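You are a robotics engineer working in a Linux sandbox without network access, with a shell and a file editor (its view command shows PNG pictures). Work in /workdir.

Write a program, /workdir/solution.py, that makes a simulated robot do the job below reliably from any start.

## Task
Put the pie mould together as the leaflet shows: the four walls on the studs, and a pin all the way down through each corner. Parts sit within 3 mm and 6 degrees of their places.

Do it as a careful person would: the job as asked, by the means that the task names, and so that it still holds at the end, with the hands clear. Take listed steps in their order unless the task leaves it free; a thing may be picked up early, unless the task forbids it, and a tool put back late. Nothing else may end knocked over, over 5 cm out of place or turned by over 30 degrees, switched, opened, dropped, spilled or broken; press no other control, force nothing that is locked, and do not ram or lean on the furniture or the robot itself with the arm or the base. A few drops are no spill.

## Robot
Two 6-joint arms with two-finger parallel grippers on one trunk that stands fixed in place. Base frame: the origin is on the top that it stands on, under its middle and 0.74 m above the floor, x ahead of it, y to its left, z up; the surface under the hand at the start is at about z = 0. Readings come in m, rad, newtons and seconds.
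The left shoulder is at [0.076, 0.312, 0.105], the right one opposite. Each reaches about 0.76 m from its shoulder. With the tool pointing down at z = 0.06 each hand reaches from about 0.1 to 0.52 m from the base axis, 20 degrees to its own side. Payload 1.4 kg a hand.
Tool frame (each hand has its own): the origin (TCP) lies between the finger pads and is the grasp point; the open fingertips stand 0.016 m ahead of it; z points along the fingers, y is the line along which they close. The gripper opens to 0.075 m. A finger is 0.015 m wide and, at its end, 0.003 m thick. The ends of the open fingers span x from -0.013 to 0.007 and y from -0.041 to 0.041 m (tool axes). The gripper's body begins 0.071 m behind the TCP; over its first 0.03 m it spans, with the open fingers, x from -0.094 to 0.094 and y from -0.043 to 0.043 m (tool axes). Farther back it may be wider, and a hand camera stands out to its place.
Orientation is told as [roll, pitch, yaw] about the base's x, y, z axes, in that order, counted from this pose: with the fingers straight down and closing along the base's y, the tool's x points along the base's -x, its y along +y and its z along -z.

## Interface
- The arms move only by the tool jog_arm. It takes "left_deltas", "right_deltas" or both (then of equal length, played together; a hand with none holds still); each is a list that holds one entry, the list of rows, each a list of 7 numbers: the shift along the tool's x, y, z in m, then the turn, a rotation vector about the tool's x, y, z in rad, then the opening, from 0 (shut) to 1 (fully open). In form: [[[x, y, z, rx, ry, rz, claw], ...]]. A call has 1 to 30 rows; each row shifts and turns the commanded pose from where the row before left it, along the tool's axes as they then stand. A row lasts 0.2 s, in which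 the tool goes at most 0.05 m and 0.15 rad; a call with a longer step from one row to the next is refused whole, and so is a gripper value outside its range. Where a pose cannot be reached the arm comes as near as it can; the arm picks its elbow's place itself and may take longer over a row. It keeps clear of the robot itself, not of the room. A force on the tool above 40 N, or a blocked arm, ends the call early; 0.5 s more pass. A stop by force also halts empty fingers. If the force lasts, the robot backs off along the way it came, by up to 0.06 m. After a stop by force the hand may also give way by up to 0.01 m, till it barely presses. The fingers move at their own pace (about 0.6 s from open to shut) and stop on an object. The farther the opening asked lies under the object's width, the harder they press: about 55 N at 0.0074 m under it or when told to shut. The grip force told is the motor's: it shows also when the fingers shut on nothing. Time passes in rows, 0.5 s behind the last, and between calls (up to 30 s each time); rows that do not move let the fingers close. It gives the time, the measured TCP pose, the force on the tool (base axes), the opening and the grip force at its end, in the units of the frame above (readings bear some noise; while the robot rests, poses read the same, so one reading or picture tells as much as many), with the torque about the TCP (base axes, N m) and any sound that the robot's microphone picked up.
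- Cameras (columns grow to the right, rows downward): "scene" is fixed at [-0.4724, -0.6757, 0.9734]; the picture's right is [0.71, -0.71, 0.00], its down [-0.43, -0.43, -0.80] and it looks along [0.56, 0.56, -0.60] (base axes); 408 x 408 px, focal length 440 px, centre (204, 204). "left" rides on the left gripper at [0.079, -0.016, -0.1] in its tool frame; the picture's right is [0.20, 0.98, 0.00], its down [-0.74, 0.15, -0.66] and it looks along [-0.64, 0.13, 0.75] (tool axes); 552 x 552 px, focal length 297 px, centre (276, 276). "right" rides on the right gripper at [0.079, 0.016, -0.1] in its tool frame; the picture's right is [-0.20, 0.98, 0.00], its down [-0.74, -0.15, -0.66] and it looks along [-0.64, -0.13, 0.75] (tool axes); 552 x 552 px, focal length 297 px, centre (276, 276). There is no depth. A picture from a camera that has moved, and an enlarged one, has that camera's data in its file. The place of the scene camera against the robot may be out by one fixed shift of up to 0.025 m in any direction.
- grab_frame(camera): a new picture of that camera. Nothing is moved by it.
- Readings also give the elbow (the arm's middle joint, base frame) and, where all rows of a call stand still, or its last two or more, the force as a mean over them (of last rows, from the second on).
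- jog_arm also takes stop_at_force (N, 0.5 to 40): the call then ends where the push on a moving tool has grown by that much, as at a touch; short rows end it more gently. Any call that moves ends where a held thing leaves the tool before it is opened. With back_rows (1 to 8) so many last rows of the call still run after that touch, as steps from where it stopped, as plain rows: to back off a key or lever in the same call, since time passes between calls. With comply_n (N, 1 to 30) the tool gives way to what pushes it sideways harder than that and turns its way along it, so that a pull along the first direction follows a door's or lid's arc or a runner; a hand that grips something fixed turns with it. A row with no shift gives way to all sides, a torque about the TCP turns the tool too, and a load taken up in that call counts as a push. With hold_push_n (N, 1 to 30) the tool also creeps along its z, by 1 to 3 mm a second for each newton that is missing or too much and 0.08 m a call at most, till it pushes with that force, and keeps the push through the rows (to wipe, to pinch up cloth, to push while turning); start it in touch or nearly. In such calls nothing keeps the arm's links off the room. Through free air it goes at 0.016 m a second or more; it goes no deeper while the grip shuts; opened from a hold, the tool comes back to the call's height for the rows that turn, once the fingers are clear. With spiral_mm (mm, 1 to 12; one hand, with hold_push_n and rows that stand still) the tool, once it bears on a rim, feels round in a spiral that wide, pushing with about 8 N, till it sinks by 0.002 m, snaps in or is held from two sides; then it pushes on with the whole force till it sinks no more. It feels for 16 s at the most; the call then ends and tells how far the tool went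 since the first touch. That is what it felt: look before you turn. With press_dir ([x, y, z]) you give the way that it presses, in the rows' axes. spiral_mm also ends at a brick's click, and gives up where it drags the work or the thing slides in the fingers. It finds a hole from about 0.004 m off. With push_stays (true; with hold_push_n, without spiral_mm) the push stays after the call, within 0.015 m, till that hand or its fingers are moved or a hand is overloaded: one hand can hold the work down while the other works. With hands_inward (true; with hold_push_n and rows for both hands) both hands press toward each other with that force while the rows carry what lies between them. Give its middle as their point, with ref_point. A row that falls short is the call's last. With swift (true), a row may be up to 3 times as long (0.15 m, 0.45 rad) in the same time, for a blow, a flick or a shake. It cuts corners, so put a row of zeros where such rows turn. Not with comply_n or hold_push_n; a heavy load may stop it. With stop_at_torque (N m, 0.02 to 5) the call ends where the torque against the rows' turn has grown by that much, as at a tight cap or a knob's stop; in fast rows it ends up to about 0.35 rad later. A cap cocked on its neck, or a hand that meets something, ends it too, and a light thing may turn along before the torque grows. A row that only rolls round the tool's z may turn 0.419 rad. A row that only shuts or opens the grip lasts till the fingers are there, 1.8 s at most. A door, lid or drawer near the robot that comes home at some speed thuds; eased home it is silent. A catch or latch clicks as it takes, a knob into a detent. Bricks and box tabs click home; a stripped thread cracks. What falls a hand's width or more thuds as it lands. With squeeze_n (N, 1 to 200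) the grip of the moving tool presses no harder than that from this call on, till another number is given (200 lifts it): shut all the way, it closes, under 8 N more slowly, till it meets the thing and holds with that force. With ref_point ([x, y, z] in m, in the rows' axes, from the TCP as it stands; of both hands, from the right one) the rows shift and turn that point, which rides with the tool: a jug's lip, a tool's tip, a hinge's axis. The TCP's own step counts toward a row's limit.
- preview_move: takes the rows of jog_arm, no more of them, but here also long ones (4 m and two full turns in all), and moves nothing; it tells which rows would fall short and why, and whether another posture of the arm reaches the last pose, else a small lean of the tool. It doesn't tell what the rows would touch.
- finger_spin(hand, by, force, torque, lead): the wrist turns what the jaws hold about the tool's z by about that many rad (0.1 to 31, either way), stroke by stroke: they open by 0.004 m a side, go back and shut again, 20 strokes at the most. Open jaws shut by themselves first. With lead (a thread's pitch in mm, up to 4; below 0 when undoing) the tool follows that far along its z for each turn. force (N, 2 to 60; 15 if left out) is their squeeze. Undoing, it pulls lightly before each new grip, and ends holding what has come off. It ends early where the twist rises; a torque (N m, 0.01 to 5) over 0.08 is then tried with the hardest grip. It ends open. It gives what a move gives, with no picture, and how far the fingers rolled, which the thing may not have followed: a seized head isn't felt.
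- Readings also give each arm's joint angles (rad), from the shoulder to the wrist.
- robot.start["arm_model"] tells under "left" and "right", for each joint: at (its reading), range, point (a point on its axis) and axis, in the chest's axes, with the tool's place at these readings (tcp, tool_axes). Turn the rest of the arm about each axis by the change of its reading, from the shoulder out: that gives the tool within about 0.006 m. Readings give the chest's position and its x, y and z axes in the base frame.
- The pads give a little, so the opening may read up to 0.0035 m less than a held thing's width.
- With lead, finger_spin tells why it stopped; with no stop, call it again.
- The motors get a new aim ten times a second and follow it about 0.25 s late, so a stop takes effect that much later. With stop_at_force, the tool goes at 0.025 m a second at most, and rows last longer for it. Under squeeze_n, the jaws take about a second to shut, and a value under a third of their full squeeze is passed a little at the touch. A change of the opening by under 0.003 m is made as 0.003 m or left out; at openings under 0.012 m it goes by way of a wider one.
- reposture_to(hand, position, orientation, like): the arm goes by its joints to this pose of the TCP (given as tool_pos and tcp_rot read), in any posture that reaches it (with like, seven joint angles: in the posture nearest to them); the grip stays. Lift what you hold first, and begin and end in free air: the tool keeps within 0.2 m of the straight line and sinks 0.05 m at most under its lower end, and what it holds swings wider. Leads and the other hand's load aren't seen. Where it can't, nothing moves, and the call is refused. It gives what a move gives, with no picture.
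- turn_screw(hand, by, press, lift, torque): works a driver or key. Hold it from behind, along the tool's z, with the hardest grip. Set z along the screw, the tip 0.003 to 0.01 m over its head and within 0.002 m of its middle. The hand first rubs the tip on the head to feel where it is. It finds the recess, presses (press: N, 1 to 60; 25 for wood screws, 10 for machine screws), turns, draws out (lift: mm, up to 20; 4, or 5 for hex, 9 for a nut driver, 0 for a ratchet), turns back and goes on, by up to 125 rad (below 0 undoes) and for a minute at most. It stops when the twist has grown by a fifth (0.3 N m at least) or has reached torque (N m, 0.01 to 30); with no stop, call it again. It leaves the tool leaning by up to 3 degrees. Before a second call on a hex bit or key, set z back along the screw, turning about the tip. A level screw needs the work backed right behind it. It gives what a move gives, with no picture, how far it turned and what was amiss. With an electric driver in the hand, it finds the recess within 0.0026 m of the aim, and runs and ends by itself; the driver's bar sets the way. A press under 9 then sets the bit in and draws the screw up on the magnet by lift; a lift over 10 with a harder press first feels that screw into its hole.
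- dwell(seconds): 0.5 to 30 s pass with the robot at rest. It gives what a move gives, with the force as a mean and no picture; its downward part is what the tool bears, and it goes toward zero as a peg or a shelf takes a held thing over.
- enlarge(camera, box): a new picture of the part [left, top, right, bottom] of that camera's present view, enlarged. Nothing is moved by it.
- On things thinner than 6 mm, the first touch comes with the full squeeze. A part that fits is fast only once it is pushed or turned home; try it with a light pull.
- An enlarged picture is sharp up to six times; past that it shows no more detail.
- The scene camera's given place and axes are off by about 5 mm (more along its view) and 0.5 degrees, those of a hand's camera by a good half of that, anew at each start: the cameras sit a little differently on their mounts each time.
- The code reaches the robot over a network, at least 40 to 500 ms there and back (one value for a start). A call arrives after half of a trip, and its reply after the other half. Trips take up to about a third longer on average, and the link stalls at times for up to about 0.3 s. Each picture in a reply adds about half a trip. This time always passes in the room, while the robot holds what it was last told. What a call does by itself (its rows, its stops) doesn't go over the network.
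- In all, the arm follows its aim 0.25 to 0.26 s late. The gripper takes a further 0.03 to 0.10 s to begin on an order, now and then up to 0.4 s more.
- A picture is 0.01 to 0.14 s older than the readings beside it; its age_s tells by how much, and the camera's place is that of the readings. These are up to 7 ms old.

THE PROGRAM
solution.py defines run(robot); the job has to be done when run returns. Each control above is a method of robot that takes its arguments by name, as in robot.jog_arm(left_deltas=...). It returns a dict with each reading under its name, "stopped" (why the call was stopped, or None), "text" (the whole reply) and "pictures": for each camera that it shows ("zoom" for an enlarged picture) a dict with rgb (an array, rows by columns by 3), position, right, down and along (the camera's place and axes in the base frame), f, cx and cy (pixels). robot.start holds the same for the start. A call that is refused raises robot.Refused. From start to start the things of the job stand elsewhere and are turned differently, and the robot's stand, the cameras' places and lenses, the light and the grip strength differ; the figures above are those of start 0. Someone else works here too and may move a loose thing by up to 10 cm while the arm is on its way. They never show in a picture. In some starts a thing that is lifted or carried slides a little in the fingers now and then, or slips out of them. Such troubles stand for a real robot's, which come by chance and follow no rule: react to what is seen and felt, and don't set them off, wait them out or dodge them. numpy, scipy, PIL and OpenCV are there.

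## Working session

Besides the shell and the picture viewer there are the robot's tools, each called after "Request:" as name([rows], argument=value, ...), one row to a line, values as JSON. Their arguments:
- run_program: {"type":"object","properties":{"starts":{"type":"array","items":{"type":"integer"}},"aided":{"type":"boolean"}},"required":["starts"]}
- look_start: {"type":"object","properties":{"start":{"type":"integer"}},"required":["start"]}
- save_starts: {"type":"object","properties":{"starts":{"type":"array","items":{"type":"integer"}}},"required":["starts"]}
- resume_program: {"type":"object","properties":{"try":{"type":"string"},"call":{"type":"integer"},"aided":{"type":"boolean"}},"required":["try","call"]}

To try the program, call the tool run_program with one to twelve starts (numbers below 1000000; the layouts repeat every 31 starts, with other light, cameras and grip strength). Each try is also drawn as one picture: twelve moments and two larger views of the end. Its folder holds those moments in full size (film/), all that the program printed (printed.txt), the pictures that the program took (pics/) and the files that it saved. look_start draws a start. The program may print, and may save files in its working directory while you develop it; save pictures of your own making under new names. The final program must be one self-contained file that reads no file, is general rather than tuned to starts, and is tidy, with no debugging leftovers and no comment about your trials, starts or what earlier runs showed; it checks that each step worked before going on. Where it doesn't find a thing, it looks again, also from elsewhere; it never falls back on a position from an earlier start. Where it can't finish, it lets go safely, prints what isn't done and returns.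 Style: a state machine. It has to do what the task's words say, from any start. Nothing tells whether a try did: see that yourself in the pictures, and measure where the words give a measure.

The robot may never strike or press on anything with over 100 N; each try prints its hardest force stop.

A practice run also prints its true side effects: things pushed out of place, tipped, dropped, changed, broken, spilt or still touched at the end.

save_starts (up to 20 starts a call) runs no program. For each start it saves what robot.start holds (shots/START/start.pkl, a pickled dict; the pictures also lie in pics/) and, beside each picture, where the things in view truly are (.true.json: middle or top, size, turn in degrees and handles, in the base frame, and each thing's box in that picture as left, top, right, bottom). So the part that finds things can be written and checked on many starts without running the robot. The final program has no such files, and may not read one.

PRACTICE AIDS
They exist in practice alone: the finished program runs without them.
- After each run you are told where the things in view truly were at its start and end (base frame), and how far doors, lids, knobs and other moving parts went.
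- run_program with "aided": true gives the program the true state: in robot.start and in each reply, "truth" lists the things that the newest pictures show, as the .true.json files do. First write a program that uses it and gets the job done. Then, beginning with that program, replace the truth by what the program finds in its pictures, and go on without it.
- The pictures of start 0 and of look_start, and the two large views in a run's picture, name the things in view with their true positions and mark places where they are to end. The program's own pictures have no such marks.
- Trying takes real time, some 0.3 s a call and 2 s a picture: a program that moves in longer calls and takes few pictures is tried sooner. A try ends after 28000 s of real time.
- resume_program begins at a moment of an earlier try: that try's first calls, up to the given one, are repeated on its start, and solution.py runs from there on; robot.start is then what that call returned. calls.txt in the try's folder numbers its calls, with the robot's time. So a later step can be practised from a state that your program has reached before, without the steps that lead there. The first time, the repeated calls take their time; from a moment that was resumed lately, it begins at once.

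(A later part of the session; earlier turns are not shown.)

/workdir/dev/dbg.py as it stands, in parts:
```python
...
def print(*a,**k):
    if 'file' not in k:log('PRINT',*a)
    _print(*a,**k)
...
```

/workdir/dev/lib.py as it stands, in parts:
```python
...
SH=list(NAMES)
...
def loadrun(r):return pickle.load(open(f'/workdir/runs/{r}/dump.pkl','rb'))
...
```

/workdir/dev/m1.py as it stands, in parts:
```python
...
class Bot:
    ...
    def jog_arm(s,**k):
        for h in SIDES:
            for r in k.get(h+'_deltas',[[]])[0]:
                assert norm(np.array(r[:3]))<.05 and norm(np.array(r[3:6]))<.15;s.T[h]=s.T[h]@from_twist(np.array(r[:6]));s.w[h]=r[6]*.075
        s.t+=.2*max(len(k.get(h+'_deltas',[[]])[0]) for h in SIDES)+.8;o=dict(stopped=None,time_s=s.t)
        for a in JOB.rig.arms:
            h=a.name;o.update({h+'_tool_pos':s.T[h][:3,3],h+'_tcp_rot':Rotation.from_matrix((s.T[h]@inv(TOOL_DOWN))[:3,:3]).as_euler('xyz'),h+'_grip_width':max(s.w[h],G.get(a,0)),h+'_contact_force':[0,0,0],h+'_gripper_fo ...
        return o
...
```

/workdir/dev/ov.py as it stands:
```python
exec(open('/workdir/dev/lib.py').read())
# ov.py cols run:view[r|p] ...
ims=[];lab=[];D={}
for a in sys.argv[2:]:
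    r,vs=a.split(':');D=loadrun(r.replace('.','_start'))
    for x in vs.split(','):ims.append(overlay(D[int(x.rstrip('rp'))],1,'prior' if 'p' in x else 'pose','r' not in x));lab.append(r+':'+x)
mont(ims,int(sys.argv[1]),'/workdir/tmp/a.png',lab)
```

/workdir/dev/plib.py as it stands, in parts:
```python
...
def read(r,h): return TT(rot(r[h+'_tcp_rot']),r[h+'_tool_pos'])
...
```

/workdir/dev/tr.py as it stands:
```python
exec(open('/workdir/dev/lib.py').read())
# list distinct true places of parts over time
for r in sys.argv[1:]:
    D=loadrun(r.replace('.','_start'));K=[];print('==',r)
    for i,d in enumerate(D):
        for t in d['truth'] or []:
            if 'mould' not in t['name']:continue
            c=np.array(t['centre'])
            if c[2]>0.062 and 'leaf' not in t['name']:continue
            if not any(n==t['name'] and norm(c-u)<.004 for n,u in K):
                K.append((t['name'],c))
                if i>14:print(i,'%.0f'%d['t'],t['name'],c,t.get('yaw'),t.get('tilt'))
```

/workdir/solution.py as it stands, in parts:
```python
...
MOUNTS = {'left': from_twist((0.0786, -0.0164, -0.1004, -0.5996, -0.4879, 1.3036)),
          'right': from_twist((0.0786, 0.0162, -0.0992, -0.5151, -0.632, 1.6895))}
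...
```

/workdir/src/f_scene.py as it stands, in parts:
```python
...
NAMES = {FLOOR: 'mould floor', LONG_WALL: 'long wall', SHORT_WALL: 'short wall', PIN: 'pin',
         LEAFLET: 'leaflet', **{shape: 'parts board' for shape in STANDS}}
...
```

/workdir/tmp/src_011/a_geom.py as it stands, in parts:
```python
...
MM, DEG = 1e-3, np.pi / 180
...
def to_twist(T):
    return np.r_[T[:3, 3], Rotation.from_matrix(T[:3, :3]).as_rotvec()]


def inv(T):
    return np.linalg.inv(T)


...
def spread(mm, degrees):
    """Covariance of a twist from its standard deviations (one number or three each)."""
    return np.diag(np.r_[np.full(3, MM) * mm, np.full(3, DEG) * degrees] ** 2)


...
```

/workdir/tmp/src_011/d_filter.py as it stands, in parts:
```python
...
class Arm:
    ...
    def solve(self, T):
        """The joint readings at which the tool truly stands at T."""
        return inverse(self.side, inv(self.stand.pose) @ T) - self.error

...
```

View /workdir/runs/012_start34/film.png

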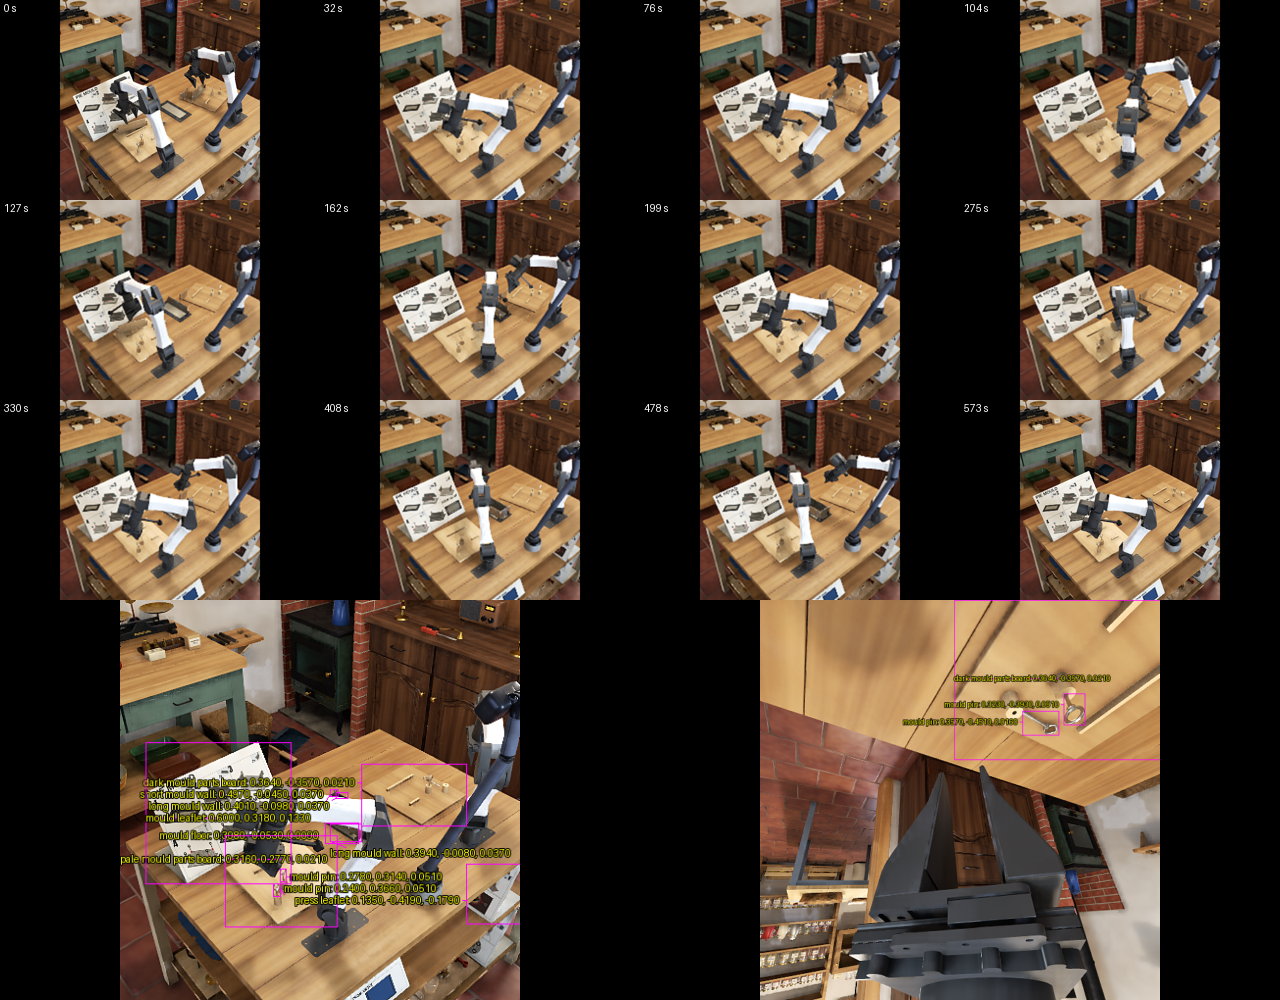

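```bash
cd /workdir && sed -n '105,135p' runs/012_start34/log.txt | cut -c1-140; echo ...; sed -n '187,$p' runs/012_start34/log.txt | grep -v "route" | cut -c1-140 | awk 'NR<75 || NR>130' | head -150; python dev/tr.py 012.34
```

```text
 182.1    v35 l x1.0 short5 q0.69 n218 d[0.5 -1.6 -0.6 -0.3 0.2 -0.0] 
 184.0    glide l miss [1.7 0.5 2.8] 0.7deg F [ 2. -0.  1.]
 185.3    glide l miss [-0.4  0.1  1. ] 0.3deg F [-2.  1. -1.]
 187.6    glide l miss [ 0.4 -0.2  2.1] 0.4deg F [-1.  1. -0.]
 188.9    glide l miss [ 0.7 -0.4  1.8] 0.4deg F [-1.  1.  0.]
 190.2    glide l miss [ 0.2 -0.7  0.9] 0.4deg F [-0.  2. -1.]
 191.5    grip l 0 -> 0.0025 53.1
 194.3    STOP stopped in row 8 (left hand): the held thing left the tool; the commanded pose is now the measured one
 194.3 PRINT Setback in fetch: stopped in row 8 (left hand): the held thing left the tool; the commanded pose is now the measured one.
 194.3 RECOVER
 194.3 PRINT Setback in recover: the short wall is not where it was.
 194.3 RECOVER
 194.3 SURVEY
 194.3    route l 1 [ 0.8  -0.5   1.85  1.45  0.    0.  ]
 231.0    found floor0 [ 0.398 -0.058  0.007] yaw -176 tilt 0 None on None
 231.0    found parts board1 [0.318 0.273 0.021] yaw -3 tilt 0 None on None
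 231.0    found parts board2 [ 0.369 -0.351  0.02 ] yaw 15 tilt -0 None on None
 231.0    found leaflet3 [0.596 0.312 0.125] yaw 4 tilt 1 None on None
 231.0    found long4 [ 0.401 -0.103  0.037] yaw -176 tilt 0 0 on floor0
 231.0    found long6 [ 0.395 -0.013  0.037] yaw 4 tilt -0 1 on floor0
 231.0    found short7 [ 0.456 -0.211  0.044] yaw -77 tilt -0 None on None
 231.0    found pin8 [0.279 0.31  0.053] yaw 84 tilt 0 None on parts board1
 231.0    found pin9 [ 0.313 -0.454  0.052] yaw 105 tilt 0 None on parts board2
 231.0    found pin10 [0.242 0.362 0.053] yaw 89 tilt 0 None on parts board1
 231.0    found pin11 [ 0.339 -0.395  0.052] yaw 105 tilt 0 None on parts board2
 231.0    found short12 [0.309 0.16  0.044] yaw 62 tilt 0 None on None
 231.0 INSPECT
 231.0    route l 1 [-0.38  0.06  1.98  0.47  0.66 -0.74]
 260.4    v50 l x1.0 floor0 q0.64 n552 d[2.3 0.8 0.9 0.1 0.0 0.3] 
 260.4    sits v50 long4 True q0.70 n120 d[0.3 -0.6 0.1 -0.2 -0.1 0.0] spin 0
 260.4    sits v50 long6 True q0.67 n225 d[-0.4 0.5 0.8 -0.0 -0.1 -0.0] spin 180
...
 319.8 FETCH short7 right slot 0 cost 11.0 grip[-7.0 0.4 52.2 0.0 180.0 0.0] 0.034
 330.5    v64 r x1.5 short7 q0.58 n202 d[-0.2 1.8 1.2 0.3 0.2 0.2] 
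 330.5   grasp right short7 grip[-7.0 0.4 52.2 0.0 180.0 0.0] 0.034 up
 337.0    v65 r x1.0 short7 q0.70 n219 d[-0.2 -0.8 -0.4 -0.2 -0.0 -0.3] 
 339.0    glide r miss [1.1 2.2 1.9] 0.8deg F [-3. -2. -2.]
 340.3    glide r miss [1.6 1.9 2.4] 0.8deg F [-4. -0. -0.]
 341.6    glide r miss [0.4 1.2 1.7] 0.4deg F [-3.  1. -2.]
 342.9    glide r miss [0.7 1.6 2.3] 0.4deg F [0. 0. 1.]
 345.1    glide r miss [0.  0.1 1.2] 0.2deg F [-1.  1. -0.]
 346.4    grip r 0 -> 0.0025 52.7
 348.7    glide r miss [ 0.4 -0.7 -0.5] 0.2deg F [7. 1. 1.]
 348.7    v66 r x1.4 short7 q0.72 n123 d[-1.0 0.7 -0.8 -0.2 -0.1 -0.4] hold[1.0 0.8 0.9 0.2 -0.1 0.2]
 348.7 SET_ASIDE short7 right slot 0 cost 11.0 grip[-7.0 0.4 52.2 0.0 180.0 0.0] 0.034
 363.5    v67 l x1.8 short7 q0.71 n238 d[1.2 -0.5 -0.2 -0.2 -0.1 -0.1] hold[0.8 0.8 1.1 0.2 -0.1 0.3]
 366.5    glide r miss [-0.3 -0.6 -1.4] 0.2deg F [-1. -0. -1.]
 367.8    glide r miss [ 1.8 -0.   0.2] 0.2deg F [3. 3. 1.]
 369.0    glide r miss [-1.  -0.4 -1.2] 0.2deg F [ 0. -0. -2.]
 370.3    glide r miss [ 0.9  0.4 -0.3] 0.2deg F [ 2.  0. -1.]
 372.2    glide r miss [-0.4  0.1  4. ] 0.1deg F [-0. -0.  2.]
 373.4    grip r 0.023 -> 0.0235 0.1
 375.7    glide r miss [1.1 0.8 0.9] 0.3deg F [2. 0. 1.]
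 375.7 FETCH short7 left slot 0 cost 1.6 grip[-4.3 0.4 55.1 0.0 135.0 0.0] 0.034
 381.9    v68 l x1.6 short7 q0.63 n216 d[-0.2 -1.2 1.9 -0.2 -0.1 0.1] 
 381.9   grasp left short7 grip[-4.3 0.4 55.1 0.0 135.0 0.0] 0.034 up
 385.1    v69 l x1.0 short7 q0.62 n177 d[0.3 -0.7 0.6 -0.3 -0.1 0.3] 
 387.2    glide l miss [-0.2 -3.6  7.2] 1.4deg F [-0.  0.  0.]
 388.5    glide l miss [-1.1  0.2  1.8] 0.5deg F [-0.  3. -1.]
 389.8    glide l miss [-0.8 -0.2  1.7] 0.3deg F [-0.  7. -2.]
 392.1    glide l miss [0.2 0.7 0.7] 0.3deg F [-0. -0. -0.]
 393.5    grip l 0 -> 0.0024 53.0
 395.8    glide l miss [-1.3  2.1 -6.2] 1.4deg F [ 0. -3.  1.]
 395.8    v70 l x1.4 short7 q0.75 n131 d[0.1 0.8 -2.2 -0.0 0.1 0.1] hold[1.5 0.6 1.5 -0.1 0.1 -0.1]
 395.8 LINE_UP short7 left slot 0 cost 1.6 grip[-4.3 0.4 55.1 0.0 135.0 0.0] 0.034
 401.9    v71 l x1.0 floor0 q0.67 n197 d[-1.0 -0.6 1.1 0.2 0.1 0.0] 
 401.9    v71 l x1.0 short7 q0.73 n129 d[0.4 0.1 -0.1 -0.0 -0.1 0.1] hold[1.4 0.7 1.8 -0.1 -0.0 -0.1]
 404.4    glide l miss [-2.5 -3.9 17.7] 2.2deg F [ 2. -1.  5.]
 404.4 PRINT Setback in line_up: the short wall does not go down.
 404.4 RECOVER
 406.7    glide l miss [-1.7  2.2 -1. ] 0.8deg F [ 4. -3.  1.]
 406.7    v72 l x1.4 short7 q0.72 n130 d[-0.2 0.6 -0.1 -0.0 0.4 0.1] hold[1.4 0.5 1.9 -0.1 0.3 -0.1]
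 406.7 LINE_UP short7 left slot 0 cost 1.6 grip[-4.3 0.4 55.1 0.0 135.0 0.0] 0.034
 408.4    v73 l x1.0 floor0 q0.69 n186 d[-0.8 -1.2 0.2 0.1 -0.0 0.1] 
 408.4    v73 l x1.0 short7 q0.71 n128 d[0.1 0.1 -0.1 -0.1 0.1 0.1] hold[1.3 0.6 2.1 -0.1 0.4 -0.1]
 410.9    glide l miss [-3.4 -5.1 17.8] 2.5deg F [ 2. -2.  5.]
 410.9 PRINT Setback in line_up: the short wall does not go down.
 410.9 RECOVER
 413.1    glide l miss [-0.9  3.4 -3.8] 1.1deg F [-4.  2. -3.]
 413.1    v74 l x1.4 short7 q0.72 n130 d[-0.4 0.6 0.1 -0.0 0.2 0.1] hold[1.3 0.5 1.9 -0.1 0.6 -0.1]
 413.1 LINE_UP short7 left slot 0 cost 1.6 grip[-4.3 0.4 55.1 0.0 135.0 0.0] 0.034
 414.7    v75 l x1.0 floor0 q0.68 n171 d[-0.1 -0.3 -0.2 -0.1 0.2 -0.2] 
 414.7    v75 l x1.0 short7 q0.73 n127 d[0.2 0.1 -0.1 -0.1 -0.0 0.1] hold[1.3 0.6 2.0 -0.1 0.6 -0.2]
 417.1    glide l miss [-2.  -4.  17.9] 2.2deg F [ 2. -1.  5.]
 417.1 PRINT Setback in line_up: the short wall does not go down.
 417.1 RECOVER
 419.4    glide l miss [-1.2  2.4 -3.7] 1.0deg F [-5.  4. -3.]
 419.4    v76 l x1.4 short7 q0.71 n133 d[-0.3 0.6 -2.4 -0.0 0.3 0.2] hold[3.0 0.5 3.5 -0.1 0.8 -0.1]
 419.4 LINE_UP short7 left slot 0 cost 1.6 grip[-4.3 0.4 55.1 0.0 135.0 0.0] 0.034
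 421.1    v77 l x1.0 floor0 q0.66 n183 d[0.1 -0.1 0.9 0.1 -0.0 0.1] 
 421.1    v77 l x1.0 short7 q0.72 n130 d[0.1 0.1 -0.1 -0.0 0.0 0.1] hold[3.0 0.6 3.6 -0.1 0.9 -0.2]
 423.5    glide l miss [-3.4 -3.7 17.4] 2.0deg F [-3.  2.  3.]
 423.5 PRINT Setback in line_up: the short wall does not go down.
 423.5 RECOVER
 425.8    glide l miss [-1.1  2.5 -4.1] 1.0deg F [-3.  1. -3.]
 425.8    v78 l x1.4 short7 q0.71 n133 d[-0.3 0.5 -0.0 -0.0 0.3 0.1] hold[3.0 0.4 3.5 -0.1 1.1 -0.1]
 425.8 LINE_UP short7 left slot 0 cost 1.6 grip[-4.3 0.4 55.1 0.0 135.0 0.0] 0.034
 427.4    v79 l x1.0 floor0 q0.73 n177 d[-0.5 -1.3 1.1 0.0 -0.2 0.1] 
 427.4    v79 l x1.0 short7 q0.73 n131 d[0.0 0.1 -0.0 -0.1 0.1 0.1] hold[2.9 0.5 3.6 -0.1 1.2 -0.1]
 430.1    glide l miss [-3.5 -5.2 16.9] 2.4deg F [ 2. -1.  4.]
 430.1 PRINT Setback in line_up: the short wall does not go down.
 430.1 RECOVER
 432.4    glide l miss [-0.7  2.6 -5.5] 1.4deg F [ 2. -2.  0.]
 432.4    v80 l x1.4 short7 q0.72 n142 d[-1.1 0.5 -5.1 -0.0 0.8 0.2] hold[6.8 0.4 6.7 -0.1 1.9 -0.1]
 432.4 LINE_UP short7 left slot 0 cost 1.6 grip[-4.3 0.4 55.1 0.0 135.0 0.0] 0.034
 434.0    v81 l x1.0 floor0 q0.76 n157 d[-0.2 0.1 0.0 -0.0 0.0 0.1] 
 485.0    v95 l x1.4 short7 q0.74 n97 d[0.3 -0.1 -0.1 -0.1 -0.5 0.0] hold[6.6 0.4 7.2 -0.1 2.8 -0.1]
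 485.0 LOWER
 488.7    glide l miss [-0.6 -0.3  2.5] 0.1deg F [ 0.  1. -0.]
 488.7    v96 r x3.1 floor0 q0.61 n266 d[0.3 0.3 0.1 -0.0 0.0 0.1] 
 488.7    v96 r x3.1 short7 q0.72 n106 d[-0.4 0.4 0.5 0.1 0.4 -0.0] hold[6.6 0.4 7.0 -0.1 3.1 -0.1]
 488.7    v97 l x1.4 floor0 q0.65 n165 d[-0.3 0.2 0.1 0.2 0.1 -0.1] 
 488.7    v97 l x1.4 short7 q0.72 n59 d[-0.5 -0.0 -0.2 0.0 -0.0 0.0] hold[6.7 0.4 7.1 -0.1 2.9 -0.1]
 488.7    berth short7 0 -0.0 -0.1 0.1 0.0 0.0 0.0
 491.8    grip l 0.02 -> 0.0202 0.0
 494.1    glide l miss [ 1.1 -2.5  5.6] 1.2deg F [-2.  1. -1.]
 494.1 CHECK
 494.1    v98 r x2.5 floor0 q0.58 n275 d[0.1 0.2 0.0 -0.0 0.0 0.1] 
 494.1    sits v98 short7 True q0.72 n154 d[-0.4 0.3 -0.3 0.2 0.2 0.1] spin 90
 494.1 FETCH pin9 right slot 1 cost 2.1 grip[6.4 0.0 6.1 173.9 0.0 -46.6] 0.026
 502.8    v99 r x1.9 parts board2 q0.59 n139 d[0.6 -0.3 0.9 -0.0 -0.1 -0.1] 
 502.8    v99 r x1.9 pin9 q0.54 n75 d[0.9 -1.0 -0.2 -0.3 1.1 4.2] 
 502.8   grasp right pin9 grip[6.4 0.0 6.1 173.9 0.0 -46.6] 0.026 up
 507.0    v100 r x1.0 pin9 q0.61 n53 d[-0.6 0.6 0.5 0.9 -0.2 -0.5] 
 508.9    glide r miss [-0.5  1.7 -0.1] 0.4deg F [-1.  1.  0.]
 510.1    glide r miss [1.  0.9 0.1] 0.4deg F [ 0.  1. -1.]
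 512.4    glide r miss [-0.4  0.3 -0. ] 0.5deg F [-2.  1. -1.]
 513.7    grip r 0 -> 0.0033 52.5
 516.2    glide r miss [-16.6   3.6 -13.5] 5.7deg F [-3.  2. -8.]
 516.2    v101 r x1.5 pin9 q0.35 n32 UNSEEN d[-0.4 0.4 3.5 0.1 -0.1 -0.0] hold[0.0 0.0 0.0 0.0 -0.0 0.0]
 523.3    v102 l x3.5 pin9 q0.22 n36 UNSEEN d[0.3 -0.3 0.5 0.2 -2.7 0.1] hold[0.0 0.0 0.0 0.0 -0.0 0.0]
 530.4    v103 l x1.0 pin9 q0.76 n35 d[-0.6 1.7 1.6 -0.1 -0.8 -0.2] hold[-0.9 -0.2 -0.1 -0.1 0.5 0.0]
 530.4 LINE_UP pin9 right slot 1 cost 2.0 grip[6.4 0.0 6.1 173.9 0.0 -46.6] 0.026
 535.2 PRINT Setback in line_up: right hand out of reach, approached as far as the arm can.
 535.2 GIVE_UP
 541.4    v104 l x1.7 pin9 q0.37 n57 UNSEEN d[-9.6 -0.2 5.6 0.2 0.7 0.3] hold[-0.9 -0.2 -0.1 -0.1 0.5 0.0]
 548.4    v105 l x1.0 pin9 q0.57 n42 d[-2.2 1.1 4.8 0.6 0.7 0.1] hold[-2.5 -0.3 -0.6 -0.0 0.0 0.0]
 551.0    glide r miss [ 2.   2.3 -0.5] 0.5deg F [-2.  2. -2.]
 552.3    glide r miss [2.  1.  0.4] 0.5deg F [0. 0. 1.]
 553.6    glide r miss [ 1.1  2.  -1. ] 0.3deg F [-3.  2. -1.]
 554.9    glide r miss [0.6 0.5 0.8] 0.0deg F [ 0.  1. -1.]
 558.2    glide r miss [ 0.2 -1.1  4.8] 0.2deg F [ 1. -1.  4.]
 559.9    grip r 0.023 -> 0.0232 0.0
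 562.2    glide r miss [ 0.1 -1.7 -0.5] 0.2deg F [0. 0. 0.]
 562.2 FINISH
 573.2 PRINT Not in place: 4 of 4 pins
 573.2 cpu 164.134004887
== 012.34
18 98 long mould wall [ 0.4   -0.098  0.053] 4.0 1
22 107 long mould wall [ 0.401 -0.097  0.037] 4.0 0
29 160 long mould wall [ 0.394 -0.009  0.047] -176.0 1
31 165 long mould wall [ 0.394 -0.008  0.038] -176.0 0
36 203 short mould wall [0.307 0.163 0.043] -118.0 0
59 309 short mould wall [ 0.297 -0.061  0.055] -86.0 0
61 314 short mould wall [ 0.297 -0.06   0.037] -86.0 0
68 382 short mould wall [ 0.266 -0.148  0.031] 163.0 0
88 458 long mould wall [ 0.394 -0.012  0.038] -176.0 7
94 485 short mould wall [ 0.497 -0.045  0.053] 94.0 0
96 489 short mould wall [ 0.497 -0.045  0.037] 94.0 0
101 516 dark mould parts board [ 0.366 -0.358  0.053] -89.0 12
103 530 mould pin [ 0.323 -0.393  0.051] -98.0 4
103 530 dark mould parts board [ 0.364 -0.357  0.021] -88.0 0
```

```bash
cd /workdir && grep -n -B22 -A14 "PRINT Setback" runs/012_start33/log.txt | cut -d- -f2- | cut -c1-140; echo =======; grep -B16 -A45 "PRINT Setback" runs/012_start36/log.txt | grep -v "long\|short" | cut -c1-140; grep "sits" runs/012_start3[356]/log.txt | grep -v "True q0.[5-9]" | cut -c1-150; grep -A3 "530.4 LINE_UP" runs/012_start34/log.txt; grep -n " 51[0-9]\.[0-9]\| 51[0-9] " runs/012_start34/calls.txt | cut -c1-200
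```

```text
  82.7    v17 l x1.0 floor0 q0.81 n171 d[0.3 -1.7 0.4 -0.2 -0.1 -0.2] 
  82.7    v17 l x1.0 long5 q0.61 n106 d[0.1 -0.9 -3.3 -0.1 -0.4 0.3] hold[1.6 0.6 2.7 -0.8 -2.2 0.5]
  85.4    glide l miss [-0.5  2.5 -4.2] 0.5deg F [-1.  0. -3.]
  86.7    glide l miss [ 0.9  0.7 -2.7] 0.4deg F [-1.  1. -2.]
  88.0    glide l miss [ 0.7  1.  -1.4] 0.3deg F [ 0.  1. -2.]
  89.2    glide l miss [ 0.5  0.8 -1.3] 0.3deg F [ 2. -0. -1.]
  90.5    glide l miss [ 0.6  0.7 -1.5] 0.2deg F [ 0. -1.  0.]
  90.5    route r 1 [ 0.89 -0.3   2.25  0.38 -0.04  0.36]
  95.8    v18 r x2.5 floor0 q0.52 n162 d[-0.1 0.5 1.5 0.2 -0.2 0.1] 
  95.8    v18 r x2.5 long5 q0.61 n165 d[-1.8 -0.7 -4.1 -0.3 1.6 0.2] hold[2.1 1.0 5.6 -0.7 -0.9 0.4]
  95.8    v19 l x1.4 floor0 q0.74 n138 d[-0.2 -0.4 -0.6 -0.0 0.1 0.1] 
  95.8    v19 l x1.4 long5 q0.61 n106 d[-0.0 -0.2 -0.1 0.2 -0.3 0.4] hold[2.4 1.0 6.4 -0.8 -1.3 0.3]
  99.5    glide l miss [-1.8  2.2 -3.1] 0.9deg F [ 4. -1. -1.]
 100.8    glide l miss [-0.   0.8 -1.4] 0.5deg F [ 2. -1. -2.]
 102.0    glide l miss [-0.8  1.2 -1.5] 0.4deg F [ 1. -0. -3.]
 103.3    glide l miss [-0.6 -0.  -0.5] 0.2deg F [ 0.  0. -2.]
 103.3    v20 r x2.5 floor0 q0.70 n168 d[0.1 0.1 0.0 0.0 -0.0 -0.1] 
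 103.3    v20 r x2.5 long5 q0.57 n153 d[-0.5 -0.7 0.3 -0.2 0.5 0.1] hold[2.4 1.0 6.3 -0.8 -0.8 0.3]
 103.3    v21 l x1.4 floor0 q0.73 n144 d[-0.0 -0.4 0.1 -0.0 -0.1 0.1] 
 103.3    v21 l x1.4 long5 q0.54 n83 d[0.2 -0.2 -0.1 0.1 -0.1 0.1] hold[2.4 0.9 6.6 -0.8 -1.1 0.3]
 103.3 LOWER
 107.3    glide l miss [ 2.2 -1.3  9.3] 0.8deg F [-0.  0.  2.]
49: 107.3 PRINT Setback in lower: the long wall does not go down.
 107.3 RECOVER
 110.0    glide l miss [-0.6  0.8 -0.1] 0.2deg F [ 3. -2.  0.]
 110.0    v22 l x1.0 long5 q0.54 n82 d[-3.9 0.8 0.2 -0.4 3.6 0.6] hold[2.9 0.8 5.8 0.1 2.5 -0.6]
 110.0 LINE_UP long5 left slot 0 cost 0.7 grip[-4.1 0.4 52.5 0.0 165.0 0.0] 0.034
 110.0    route l 1 [-0.71  0.19  1.56  1.09 -0.1  -0.39]
 112.1    v23 l x1.0 floor0 q0.82 n153 d[0.5 -0.3 -0.1 -0.1 -0.0 -0.1] 
 112.1    v23 l x1.0 long5 q0.58 n82 d[0.0 0.1 -0.9 -0.2 0.3 0.0] hold[2.9 0.9 6.2 0.2 2.7 -0.6]
 114.7    glide l miss [-2.6  0.9 -0.9] 0.5deg F [-1.  1. -2.]
 116.0    glide l miss [-2.4  1.7 -0.9] 0.6deg F [-4.  4. -5.]
 117.2    glide l miss [-1.   0.3  0.5] 0.3deg F [-0.  1. -2.]
 118.5    glide l miss [-0.4 -0.   0.3] 0.1deg F [-1.  0. -2.]
 118.5    route r 1 [ 0.65 -0.04  2.43 -0.18 -0.49  0.51]
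 121.4    v24 r x1.8 floor0 q0.63 n233 d[1.7 -0.6 0.1 0.2 -0.0 -0.2] 
 121.4    v24 r x1.8 long5 q0.57 n159 d[-0.4 -0.5 0.9 0.3 0.5 -0.5] hold[2.8 0.7 5.7 0.1 3.3 -0.5]
=======
 439.6    glide l miss [ 1.5 -0.4 -1.3] 0.8deg F [ 0. -0. -0.]
 441.0    glide l miss [ 0.9  0.2 -0.1] 0.6deg F [-2.  2. -2.]
 442.3    glide l miss [ 0.7  0.4 -0.1] 0.5deg F [ 0.  0. -2.]
 443.6    glide l miss [0.8 0.1 0.1] 0.4deg F [ 0. -2.  0.]
 444.9    glide l miss [ 0.2 -0.   0.1] 0.2deg F [-0.  0. -0.]
 444.9    route r 1 [ 0.14  0.12  2.31  1.25 -1.12  1.75]
 451.6    v82 r x2.0 floor0 q0.53 n347 d[2.1 -1.5 -2.0 -0.7 -0.8 -0.1] 
 451.6    v82 r x2.0 pin9 q0.55 n53 d[-1.4 0.3 4.9 0.0 -0.9 0.1] hold[3.9 -3.8 -1.4 1.1 -1.6 0.4]
 451.6    v83 l x1.8 floor0 q0.53 n530 d[-2.0 -0.1 0.3 -0.2 -0.1 0.1] 
 451.6    v83 l x1.8 pin9 q0.15 n20 UNSEEN d[-0.1 0.2 0.1 -0.2 -0.1 -0.0] hold[2.9 -3.7 -1.5 1.0 -1.9 0.4]
 451.6 LOWER
 458.0    glide l miss [-7.3  0.3 13.6] 2.3deg F [-0.  0.  6.]
 458.0 PRINT Setback in lower: the pin does not go down.
 458.0 RECOVER
 460.1    glide l miss [0.8 0.4 0.4] 0.2deg F [ 2. -2.  2.]
 460.1    v84 l x1.6 pin9 q0.27 n21 UNSEEN d[3.8 0.2 -1.3 0.0 -1.0 0.1] hold[2.9 0.0 -1.5 0.0 -1.9 0.0]
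 460.1    route r 1 [ 0.3   0.09  2.07  1.48 -1.01  1.77]
 463.0    v85 r x1.7 pin9 q0.53 n47 d[-2.4 -0.3 -0.7 -0.1 -1.0 0.0] hold[0.5 0.1 -1.6 -0.0 -0.9 -0.0]
 463.0 LINE_UP pin9 left slot 2 cost 2.1 grip[0.2 0.0 8.9 178.5 0.0 23.5] 0.026
 463.0    route l 1 [-0.84  0.18  1.49  1.44  0.27 -1.66]
 465.1    v86 l x1.0 floor0 q0.64 n507 d[1.6 -0.5 0.7 -0.0 -0.1 -0.1] 
 465.1    v86 l x1.0 pin9 q0.52 n11 UNSEEN d[-0.5 2.7 1.2 1.6 0.1 0.1] hold[1.3 0.1 -2.2 -0.0 -0.7 -0.0]
 467.8    glide l miss [0.  0.5 1. ] 0.3deg F [ 0.  1. -1.]
 469.1    glide l miss [-0.6  0.2  0.8] 0.3deg F [-0.  1. -1.]
 469.1    route r 1 [ 0.35 -0.02  2.04  1.07 -1.12 -0.6 ]
 476.5    v87 r x2.1 floor0 q0.51 n401 d[2.0 0.1 -0.0 -0.1 -0.2 0.0] 
 476.5    v87 r x2.1 pin9 q0.60 n41 d[0.2 0.1 0.8 0.1 -0.1 0.1] hold[1.4 0.1 -2.6 0.0 -0.7 -0.0]
 476.5    v88 l x1.9 floor0 q0.55 n503 d[-0.1 0.2 0.6 -0.2 0.0 0.0] 
 476.5    v88 l x1.9 pin9 q0.46 n4 UNSEEN d[-0.0 -0.0 -0.0 -0.0 0.0 -0.0] hold[1.4 -0.1 -2.9 0.1 -0.7 -0.0]
 476.5 LOWER
 483.2    glide l miss [-0.7 -0.2  0.8] 0.4deg F [-2.  2. -2.]
 483.2    v89 r x2.1 floor0 q0.55 n423 d[0.0 0.2 0.2 -0.1 0.1 -0.0] 
 483.2    v89 r x2.1 pin9 q0.61 n30 d[0.0 0.1 0.3 0.1 0.1 0.0] hold[1.4 -0.1 -3.0 0.1 -0.8 -0.0]
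 483.2    v90 l x1.9 floor0 q0.58 n418 d[0.3 -0.1 0.0 -0.2 0.2 -0.0] 
 483.2    v90 l x1.9 pin9 q0.00 n0 UNSEEN d[0.1 0.2 0.0 -0.3 -0.0 0.0] hold[1.5 -0.1 -2.9 0.1 -0.7 -0.0]
 488.8    glide l miss [0.1 0.  1.7] 0.4deg F [-2.  2. -1.]
 490.8    glide l miss [-0.2 -0.3  4. ] 0.4deg F [1. 0. 1.]
 492.1    grip l 0.02 -> 0.0204 0.1
 494.4    glide l miss [ 0.3 -1.4  0.9] 0.4deg F [-1.  1. -0.]
 494.4 CHECK
 494.4    v91 r x2.2 floor0 q0.53 n439 d[0.1 0.1 0.1 -0.0 0.1 -0.1] 
 494.4    sits v91 pin9 True q0.65 n45 d[0.4 -0.2 -1.4 0.0 0.0 2.2] spin 0
 494.4 FETCH pin10 left slot 0 cost 2.4 grip[0.2 0.0 8.9 178.5 0.0 23.5] 0.026
 494.4    route r 1 [-0.8  -0.5   1.85  1.45 -0.   -0.  ]
 501.9    route l 1 [ 0.66 -0.34  1.99  1.48 -0.24 -1.77]
 506.0    v92 l x1.8 parts board2 q0.66 n63 d[-1.2 1.6 -1.1 0.0 0.0 0.1] 
 506.0    v92 l x1.8 pin10 q0.60 n60 d[2.1 0.4 -0.0 1.4 0.4 -0.4] 
 506.0   grasp left pin10 grip[0.2 0.0 8.9 178.5 0.0 23.5] 0.026 up
 506.0    route l 2 [ 0.1  -0.35  2.13  1.37 -0.29  1.68]
 514.8    v93 l x1.0 pin10 q0.54 n37 d[-0.7 -1.0 0.2 -0.3 0.2 -0.9] 
 516.8    glide l miss [ 1.2 -0.8 -1.5] 0.3deg F [0. 0. 1.]
 518.1    glide l miss [ 1.2 -0.6 -1. ] 0.3deg F [-1.  0.  0.]
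runs/012_start33/log.txt: 420.5    sits v76 pin10 True q0.47 n55 d[-0.5 -0.0 -1.6 0.4 0.1 -4.0] spin 0
runs/012_start33/log.txt: 556.3    sits v99 pin11 True q0.49 n52 d[-0.3 -0.0 0.3 0.1 0.3 -3.9] spin 180
runs/012_start33/log.txt: 640.1    sits v111 long5 True q0.45 n211 d[0.3 0.5 1.2 -0.1 0.3 -0.2] spin -0
runs/012_start33/log.txt: 640.1    sits v111 short6 False q0.60 n189 d[0.9 0.1 2.3 0.5 -1.5 -0.1] spin 90
runs/012_start35/log.txt: 657.1    sits v122 pin11 True q0.43 n53 d[0.9 -0.2 -0.6 -0.1 -0.2 7.4] spin -90
runs/012_start35/log.txt: 666.7    sits v123 pin9 True q0.48 n55 d[-1.3 0.1 -1.4 0.6 0.2 -2.9] spin 0
 530.4 LINE_UP pin9 right slot 1 cost 2.0 grip[6.4 0.0 6.1 173.9 0.0 -46.6] 0.026
 530.4    route r 2 [0.48 0.6  0.9  1.18 0.19 0.34]
 535.2 PRINT Setback in line_up: right hand out of reach, approached as far as the arm can.
 535.2 GIVE_UP
269:269 510.1 s jog_arm
270:270 512.4 s jog_arm
271:271 513.7 s jog_arm
272:272 516.2 s jog_arm
273:273 516.3 s enlarge
```

```bash
cd /workdir && awk '$1>=405 && $1<=440' runs/012_start36/log.txt | cut -c1-140; grep "sits.*pin" runs/012_start36/log.txt; python dev/ov.py 3 012.36:79,80,81,82,83 012.34:101
```

```text
 408.1    v78 l x1.0 pin9 q0.50 n38 d[-0.4 0.8 -0.2 0.5 0.4 -0.4] 
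 410.2    glide l miss [-0.3 -0.3 -0.6] 0.3deg F [-1. -1. -1.]
 412.5    glide l miss [-0.5  0.2 -0.2] 0.3deg F [-3.  1. -3.]
 413.8    grip l 0 -> 0.0032 51.5
 416.5    glide l miss [ 0.1 -0.5 -0.2] 0.5deg F [ 1.  0. -0.]
 416.5    v79 l x1.6 pin9 q0.59 n7 UNSEEN d[0.9 0.2 -0.3 0.4 0.6 -0.0] hold[0.0 0.0 0.0 0.0 0.0 0.0]
 416.5    route r 1 [ 1.18  0.17  2.21 -0.65 -0.21  1.55]
 422.8    v80 r x3.0 pin9 q0.46 n38 d[1.7 2.2 4.0 0.1 0.5 0.2] hold[1.8 -0.2 -1.1 -0.0 -0.6 -0.0]
 422.8 LINE_UP pin9 left slot 2 cost 2.1 grip[0.2 0.0 8.9 178.5 0.0 23.5] 0.026
 422.8    route r 1 [-0.8  -0.5   1.85  1.45 -0.   -0.  ]
 429.4    route l 1 [-0.84  0.18  1.5   1.45  0.26 -1.66]
 437.1    v81 l x1.0 floor0 q0.62 n569 d[2.1 -0.2 1.3 -0.1 -0.3 -0.2] 
 437.1    v81 l x1.0 short5 q0.68 n183 d[0.0 -0.1 -0.3 0.1 -0.1 0.7] 
 437.1    v81 l x1.0 long6 q0.53 n72 d[0.6 -1.6 0.1 -0.4 0.1 -1.1] 
 437.1    v81 l x1.0 pin9 q0.42 n25 d[2.5 4.3 -3.6 1.2 1.5 -0.3] hold[3.2 -3.6 3.0 1.1 -2.2 0.5]
 439.6    glide l miss [ 1.5 -0.4 -1.3] 0.8deg F [ 0. -0. -0.]
 112.8    sits v24 long6 True q0.57 n149 d[0.4 0.8 0.4 0.4 0.0 -0.1] spin 180
 229.3    sits v43 long4 True q0.70 n286 d[-0.1 0.2 0.4 -0.2 0.0 0.2] spin 0
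 276.8    sits v54 short5 True q0.61 n156 d[0.6 0.1 0.9 0.1 0.0 -0.2] spin -90
 346.9    sits v67 short7 True q0.69 n136 d[-0.5 -0.3 0.0 0.2 -0.1 -0.7] spin 90
 394.4    sits v76 pin8 True q0.60 n52 d[-0.3 0.3 -1.1 0.2 0.2 4.4] spin 180
 494.4    sits v91 pin9 True q0.65 n45 d[0.4 -0.2 -1.4 0.0 0.0 2.2] spin 0
 580.9    sits v105 pin10 True q0.62 n54 d[-0.1 0.1 -1.2 0.2 -0.1 4.0] spin 180
 654.5    sits v116 pin11 True q0.61 n54 d[1.3 -0.5 -0.5 0.1 0.1 7.0] spin 0
 666.8    sits v117 long4 True q0.67 n102 d[0.6 1.4 0.1 2.1 -0.8 0.3] spin -0
 666.8    sits v117 short5 True q0.56 n100 d[0.6 0.6 -1.3 -0.3 -0.2 0.6] spin -89
 666.8    sits v117 long6 True q0.65 n225 d[0.2 -0.9 -0.1 -0.4 0.5 -0.3] spin 179
 666.8    sits v117 short7 True q0.57 n127 d[-0.0 0.2 -0.1 0.1 -0.1 0.9] spin 89
 666.8    sits v117 pin8 True q0.70 n51 d[-0.9 0.8 -1.1 -0.0 -0.0 -4.6] spin 180
 666.8    sits v117 pin9 True q0.62 n50 d[0.5 -0.6 -0.8 0.2 -0.1 1.5] spin 0
 666.8    sits v117 pin10 True q0.53 n48 d[-0.1 -0.6 -1.9 -0.5 -0.5 -4.7] spin 180
 666.8    sits v117 pin11 True q0.64 n48 d[-0.4 0.5 -2.3 0.3 0.3 -7.5] spin 0
```

View /workdir/tmp/a.png

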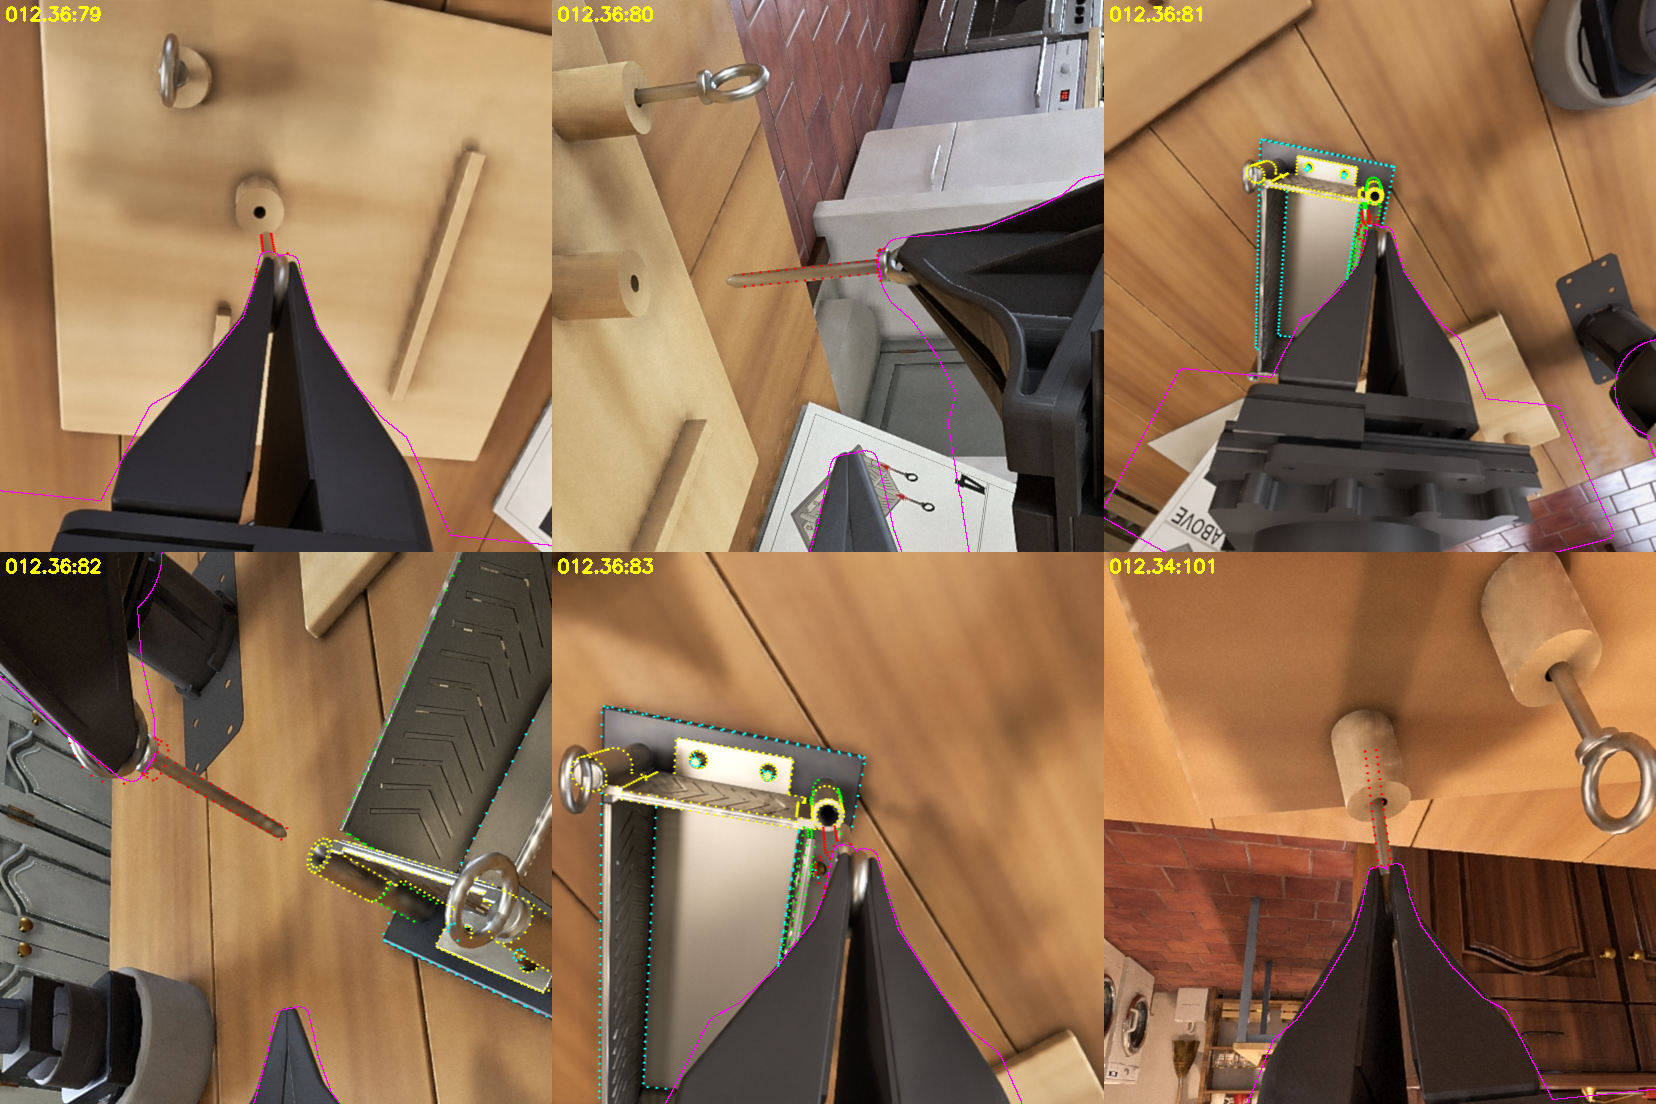

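```bash
cd /workdir && sed -n '276,282p' runs/012_start34/calls.txt | cut -c1-300; cat > dev/t14.py <<'E'
exec(open('/workdir/dev/lib.py').read())
M=[]
for r in sorted(glob.glob('/workdir/runs/01[2-9]*')):
    D=loadrun(r.split('/')[-1])
    for i,d in enumerate(D):
        for o in d['obs']:
            if o['cov'] is None or i<14 or not(o['n']>15 and o['q']>.42):continue
            e=to_twist(inv(o['prior'])@o['pose']);m=e@np.linalg.solve(2*o['cov']+spread(.4,.3),e);M.append(m)
            if m>11:print(r[-11:],i,d['arm'][0],NAMES[SH[o['shape']]],'held'*o['held'],'m%.0f q%.2f n%d'%(m,o['q'],o['n']),(e/[MM,MM,MM,DEG,DEG,DEG]).round(1))
print(len(M),np.percentile(M,[50,90,99]))
E
python dev/t14.py
```

```text
276 530.4 s jog_arm
277 530.5 s grab_frame
278 535.2 s jog_arm
279 539.3 s jog_arm
280 541.4 s jog_arm
281 541.6 s enlarge
282 548.4 s jog_arm
012_start33 17 l long wall held m15 q0.61 n106 [ 0.1 -0.9 -3.3 -0.1 -0.4  0.3]
012_start33 33 l long wall held m22 q0.59 n131 [ 0.8  0.6  6.   0.3 -2.8  0.1]
012_start33 43 l short wall held m43 q0.60 n134 [-0.  -0.  -4.2 -0.2  0.4  0.1]
012_start33 93 l pin held m11 q0.61 n45 [-6.9 -0.2  0.9 -0.1 -4.5 -0. ]
012_start34 28 l long wall held m17 q0.55 n93 [-0.4 -1.4 -1.7 -0.5 -0.6  0.1]
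012_start34 42 l mould floor  m21 q0.60 n102 [ 2.8 -0.4 -0.5 -0.   0.  -1.6]
012_start34 54 l short wall held m21 q0.78 n136 [ 0.3  0.1 -2.5 -0.1  0.6 -0. ]
012_start35 30 l long wall held m67 q0.55 n100 [  0.7  -0.9 -10.7  -0.6  -0.6   0.4]
012_start35 36 l long wall held m11 q0.70 n87 [ 2.4 -0.1 -0.4 -0.1  0.2  0.1]
012_start35 54 r short wall held m147 q0.68 n133 [-0.1 -4.4 -0.1  0.4  0.  -4.3]
012_start35 58 l short wall held m307 q0.56 n148 [ 6.   0.1 -6.5 -0.  -5.1  0.1]
012_start35 87 r pin held m18 q0.43 n29 [-1.7  4.3  1.9 -0.2  0.2 -0.1]
012_start36 81 l pin held m21 q0.42 n25 [ 2.5  4.3 -3.6  1.2  1.5 -0.3]
012_start36 111 r mould floor  m12 q0.61 n249 [-2.4  0.8  1.3  0.   0.6 -0.3]
751 [ 0.8095  3.1591 19.346 ]
```

```bash
cd /workdir && python - <<'E'
exec(open('/workdir/dev/lib.py').read())
D=loadrun('012_start34');o=D[100]['obs'][0];T=o['cam']@inv(MOUNTS['right']);print(T[:3,:3].T.round(4).tolist())
open('tmp/exp_head.py','w').write('RT=%s\n'%T[:3,:3].T.round(5).tolist())
E
cat tmp/exp_head.py > solution.py; cat >> solution.py <<'E'
import numpy as np
RT=np.array(RT)
def run(robot):
    def jog(d,n,claw,**k):
        return robot.jog_arm(right_deltas=[[[*(RT@np.array(d)/1000/n).tolist(),0,0,0,claw]]*n],**k)
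    def tr():
        t=robot.grab_frame(camera='right')['truth']
        return ' '.join('%s%s/%s'%(u['name'].split()[-1],[round(1000*c) for c in u['centre']],u.get('tilt')) for u in t if ('dark' in u['name'] or 'pin' in u['name']) and u['centre'][1]<-.34 and (u['centre'][1]<-.42 or 'dark' in u['name']))
    print(tr())
    for sq in (3,8,200):
        for d in ((0,0),(3,0),(0,3),(-3,0),(0,-3)):
            r=jog((0,0,0),2,0,squeeze_n=sq);p=np.array(r['right_tool_pos']);t0=r['time_s']
            g=(r['right_grip_width'],r['right_gripper_force'])
            r=jog((*d,26),4,0)
            print(sq,d,g,r['right_grip_width'],r['right_gripper_force'],r['stopped'],((np.array(r['right_tool_pos'])-p)*1000).round(1),tr())
            r=jog((-d[0],-d[1],-26),4,0);jog((0,0,0),2,.2)
E
```

```text
[[-0.2739, 0.8104, -0.5179], [0.9456, 0.3253, 0.0089], [0.1757, -0.4873, -0.8554]]
```

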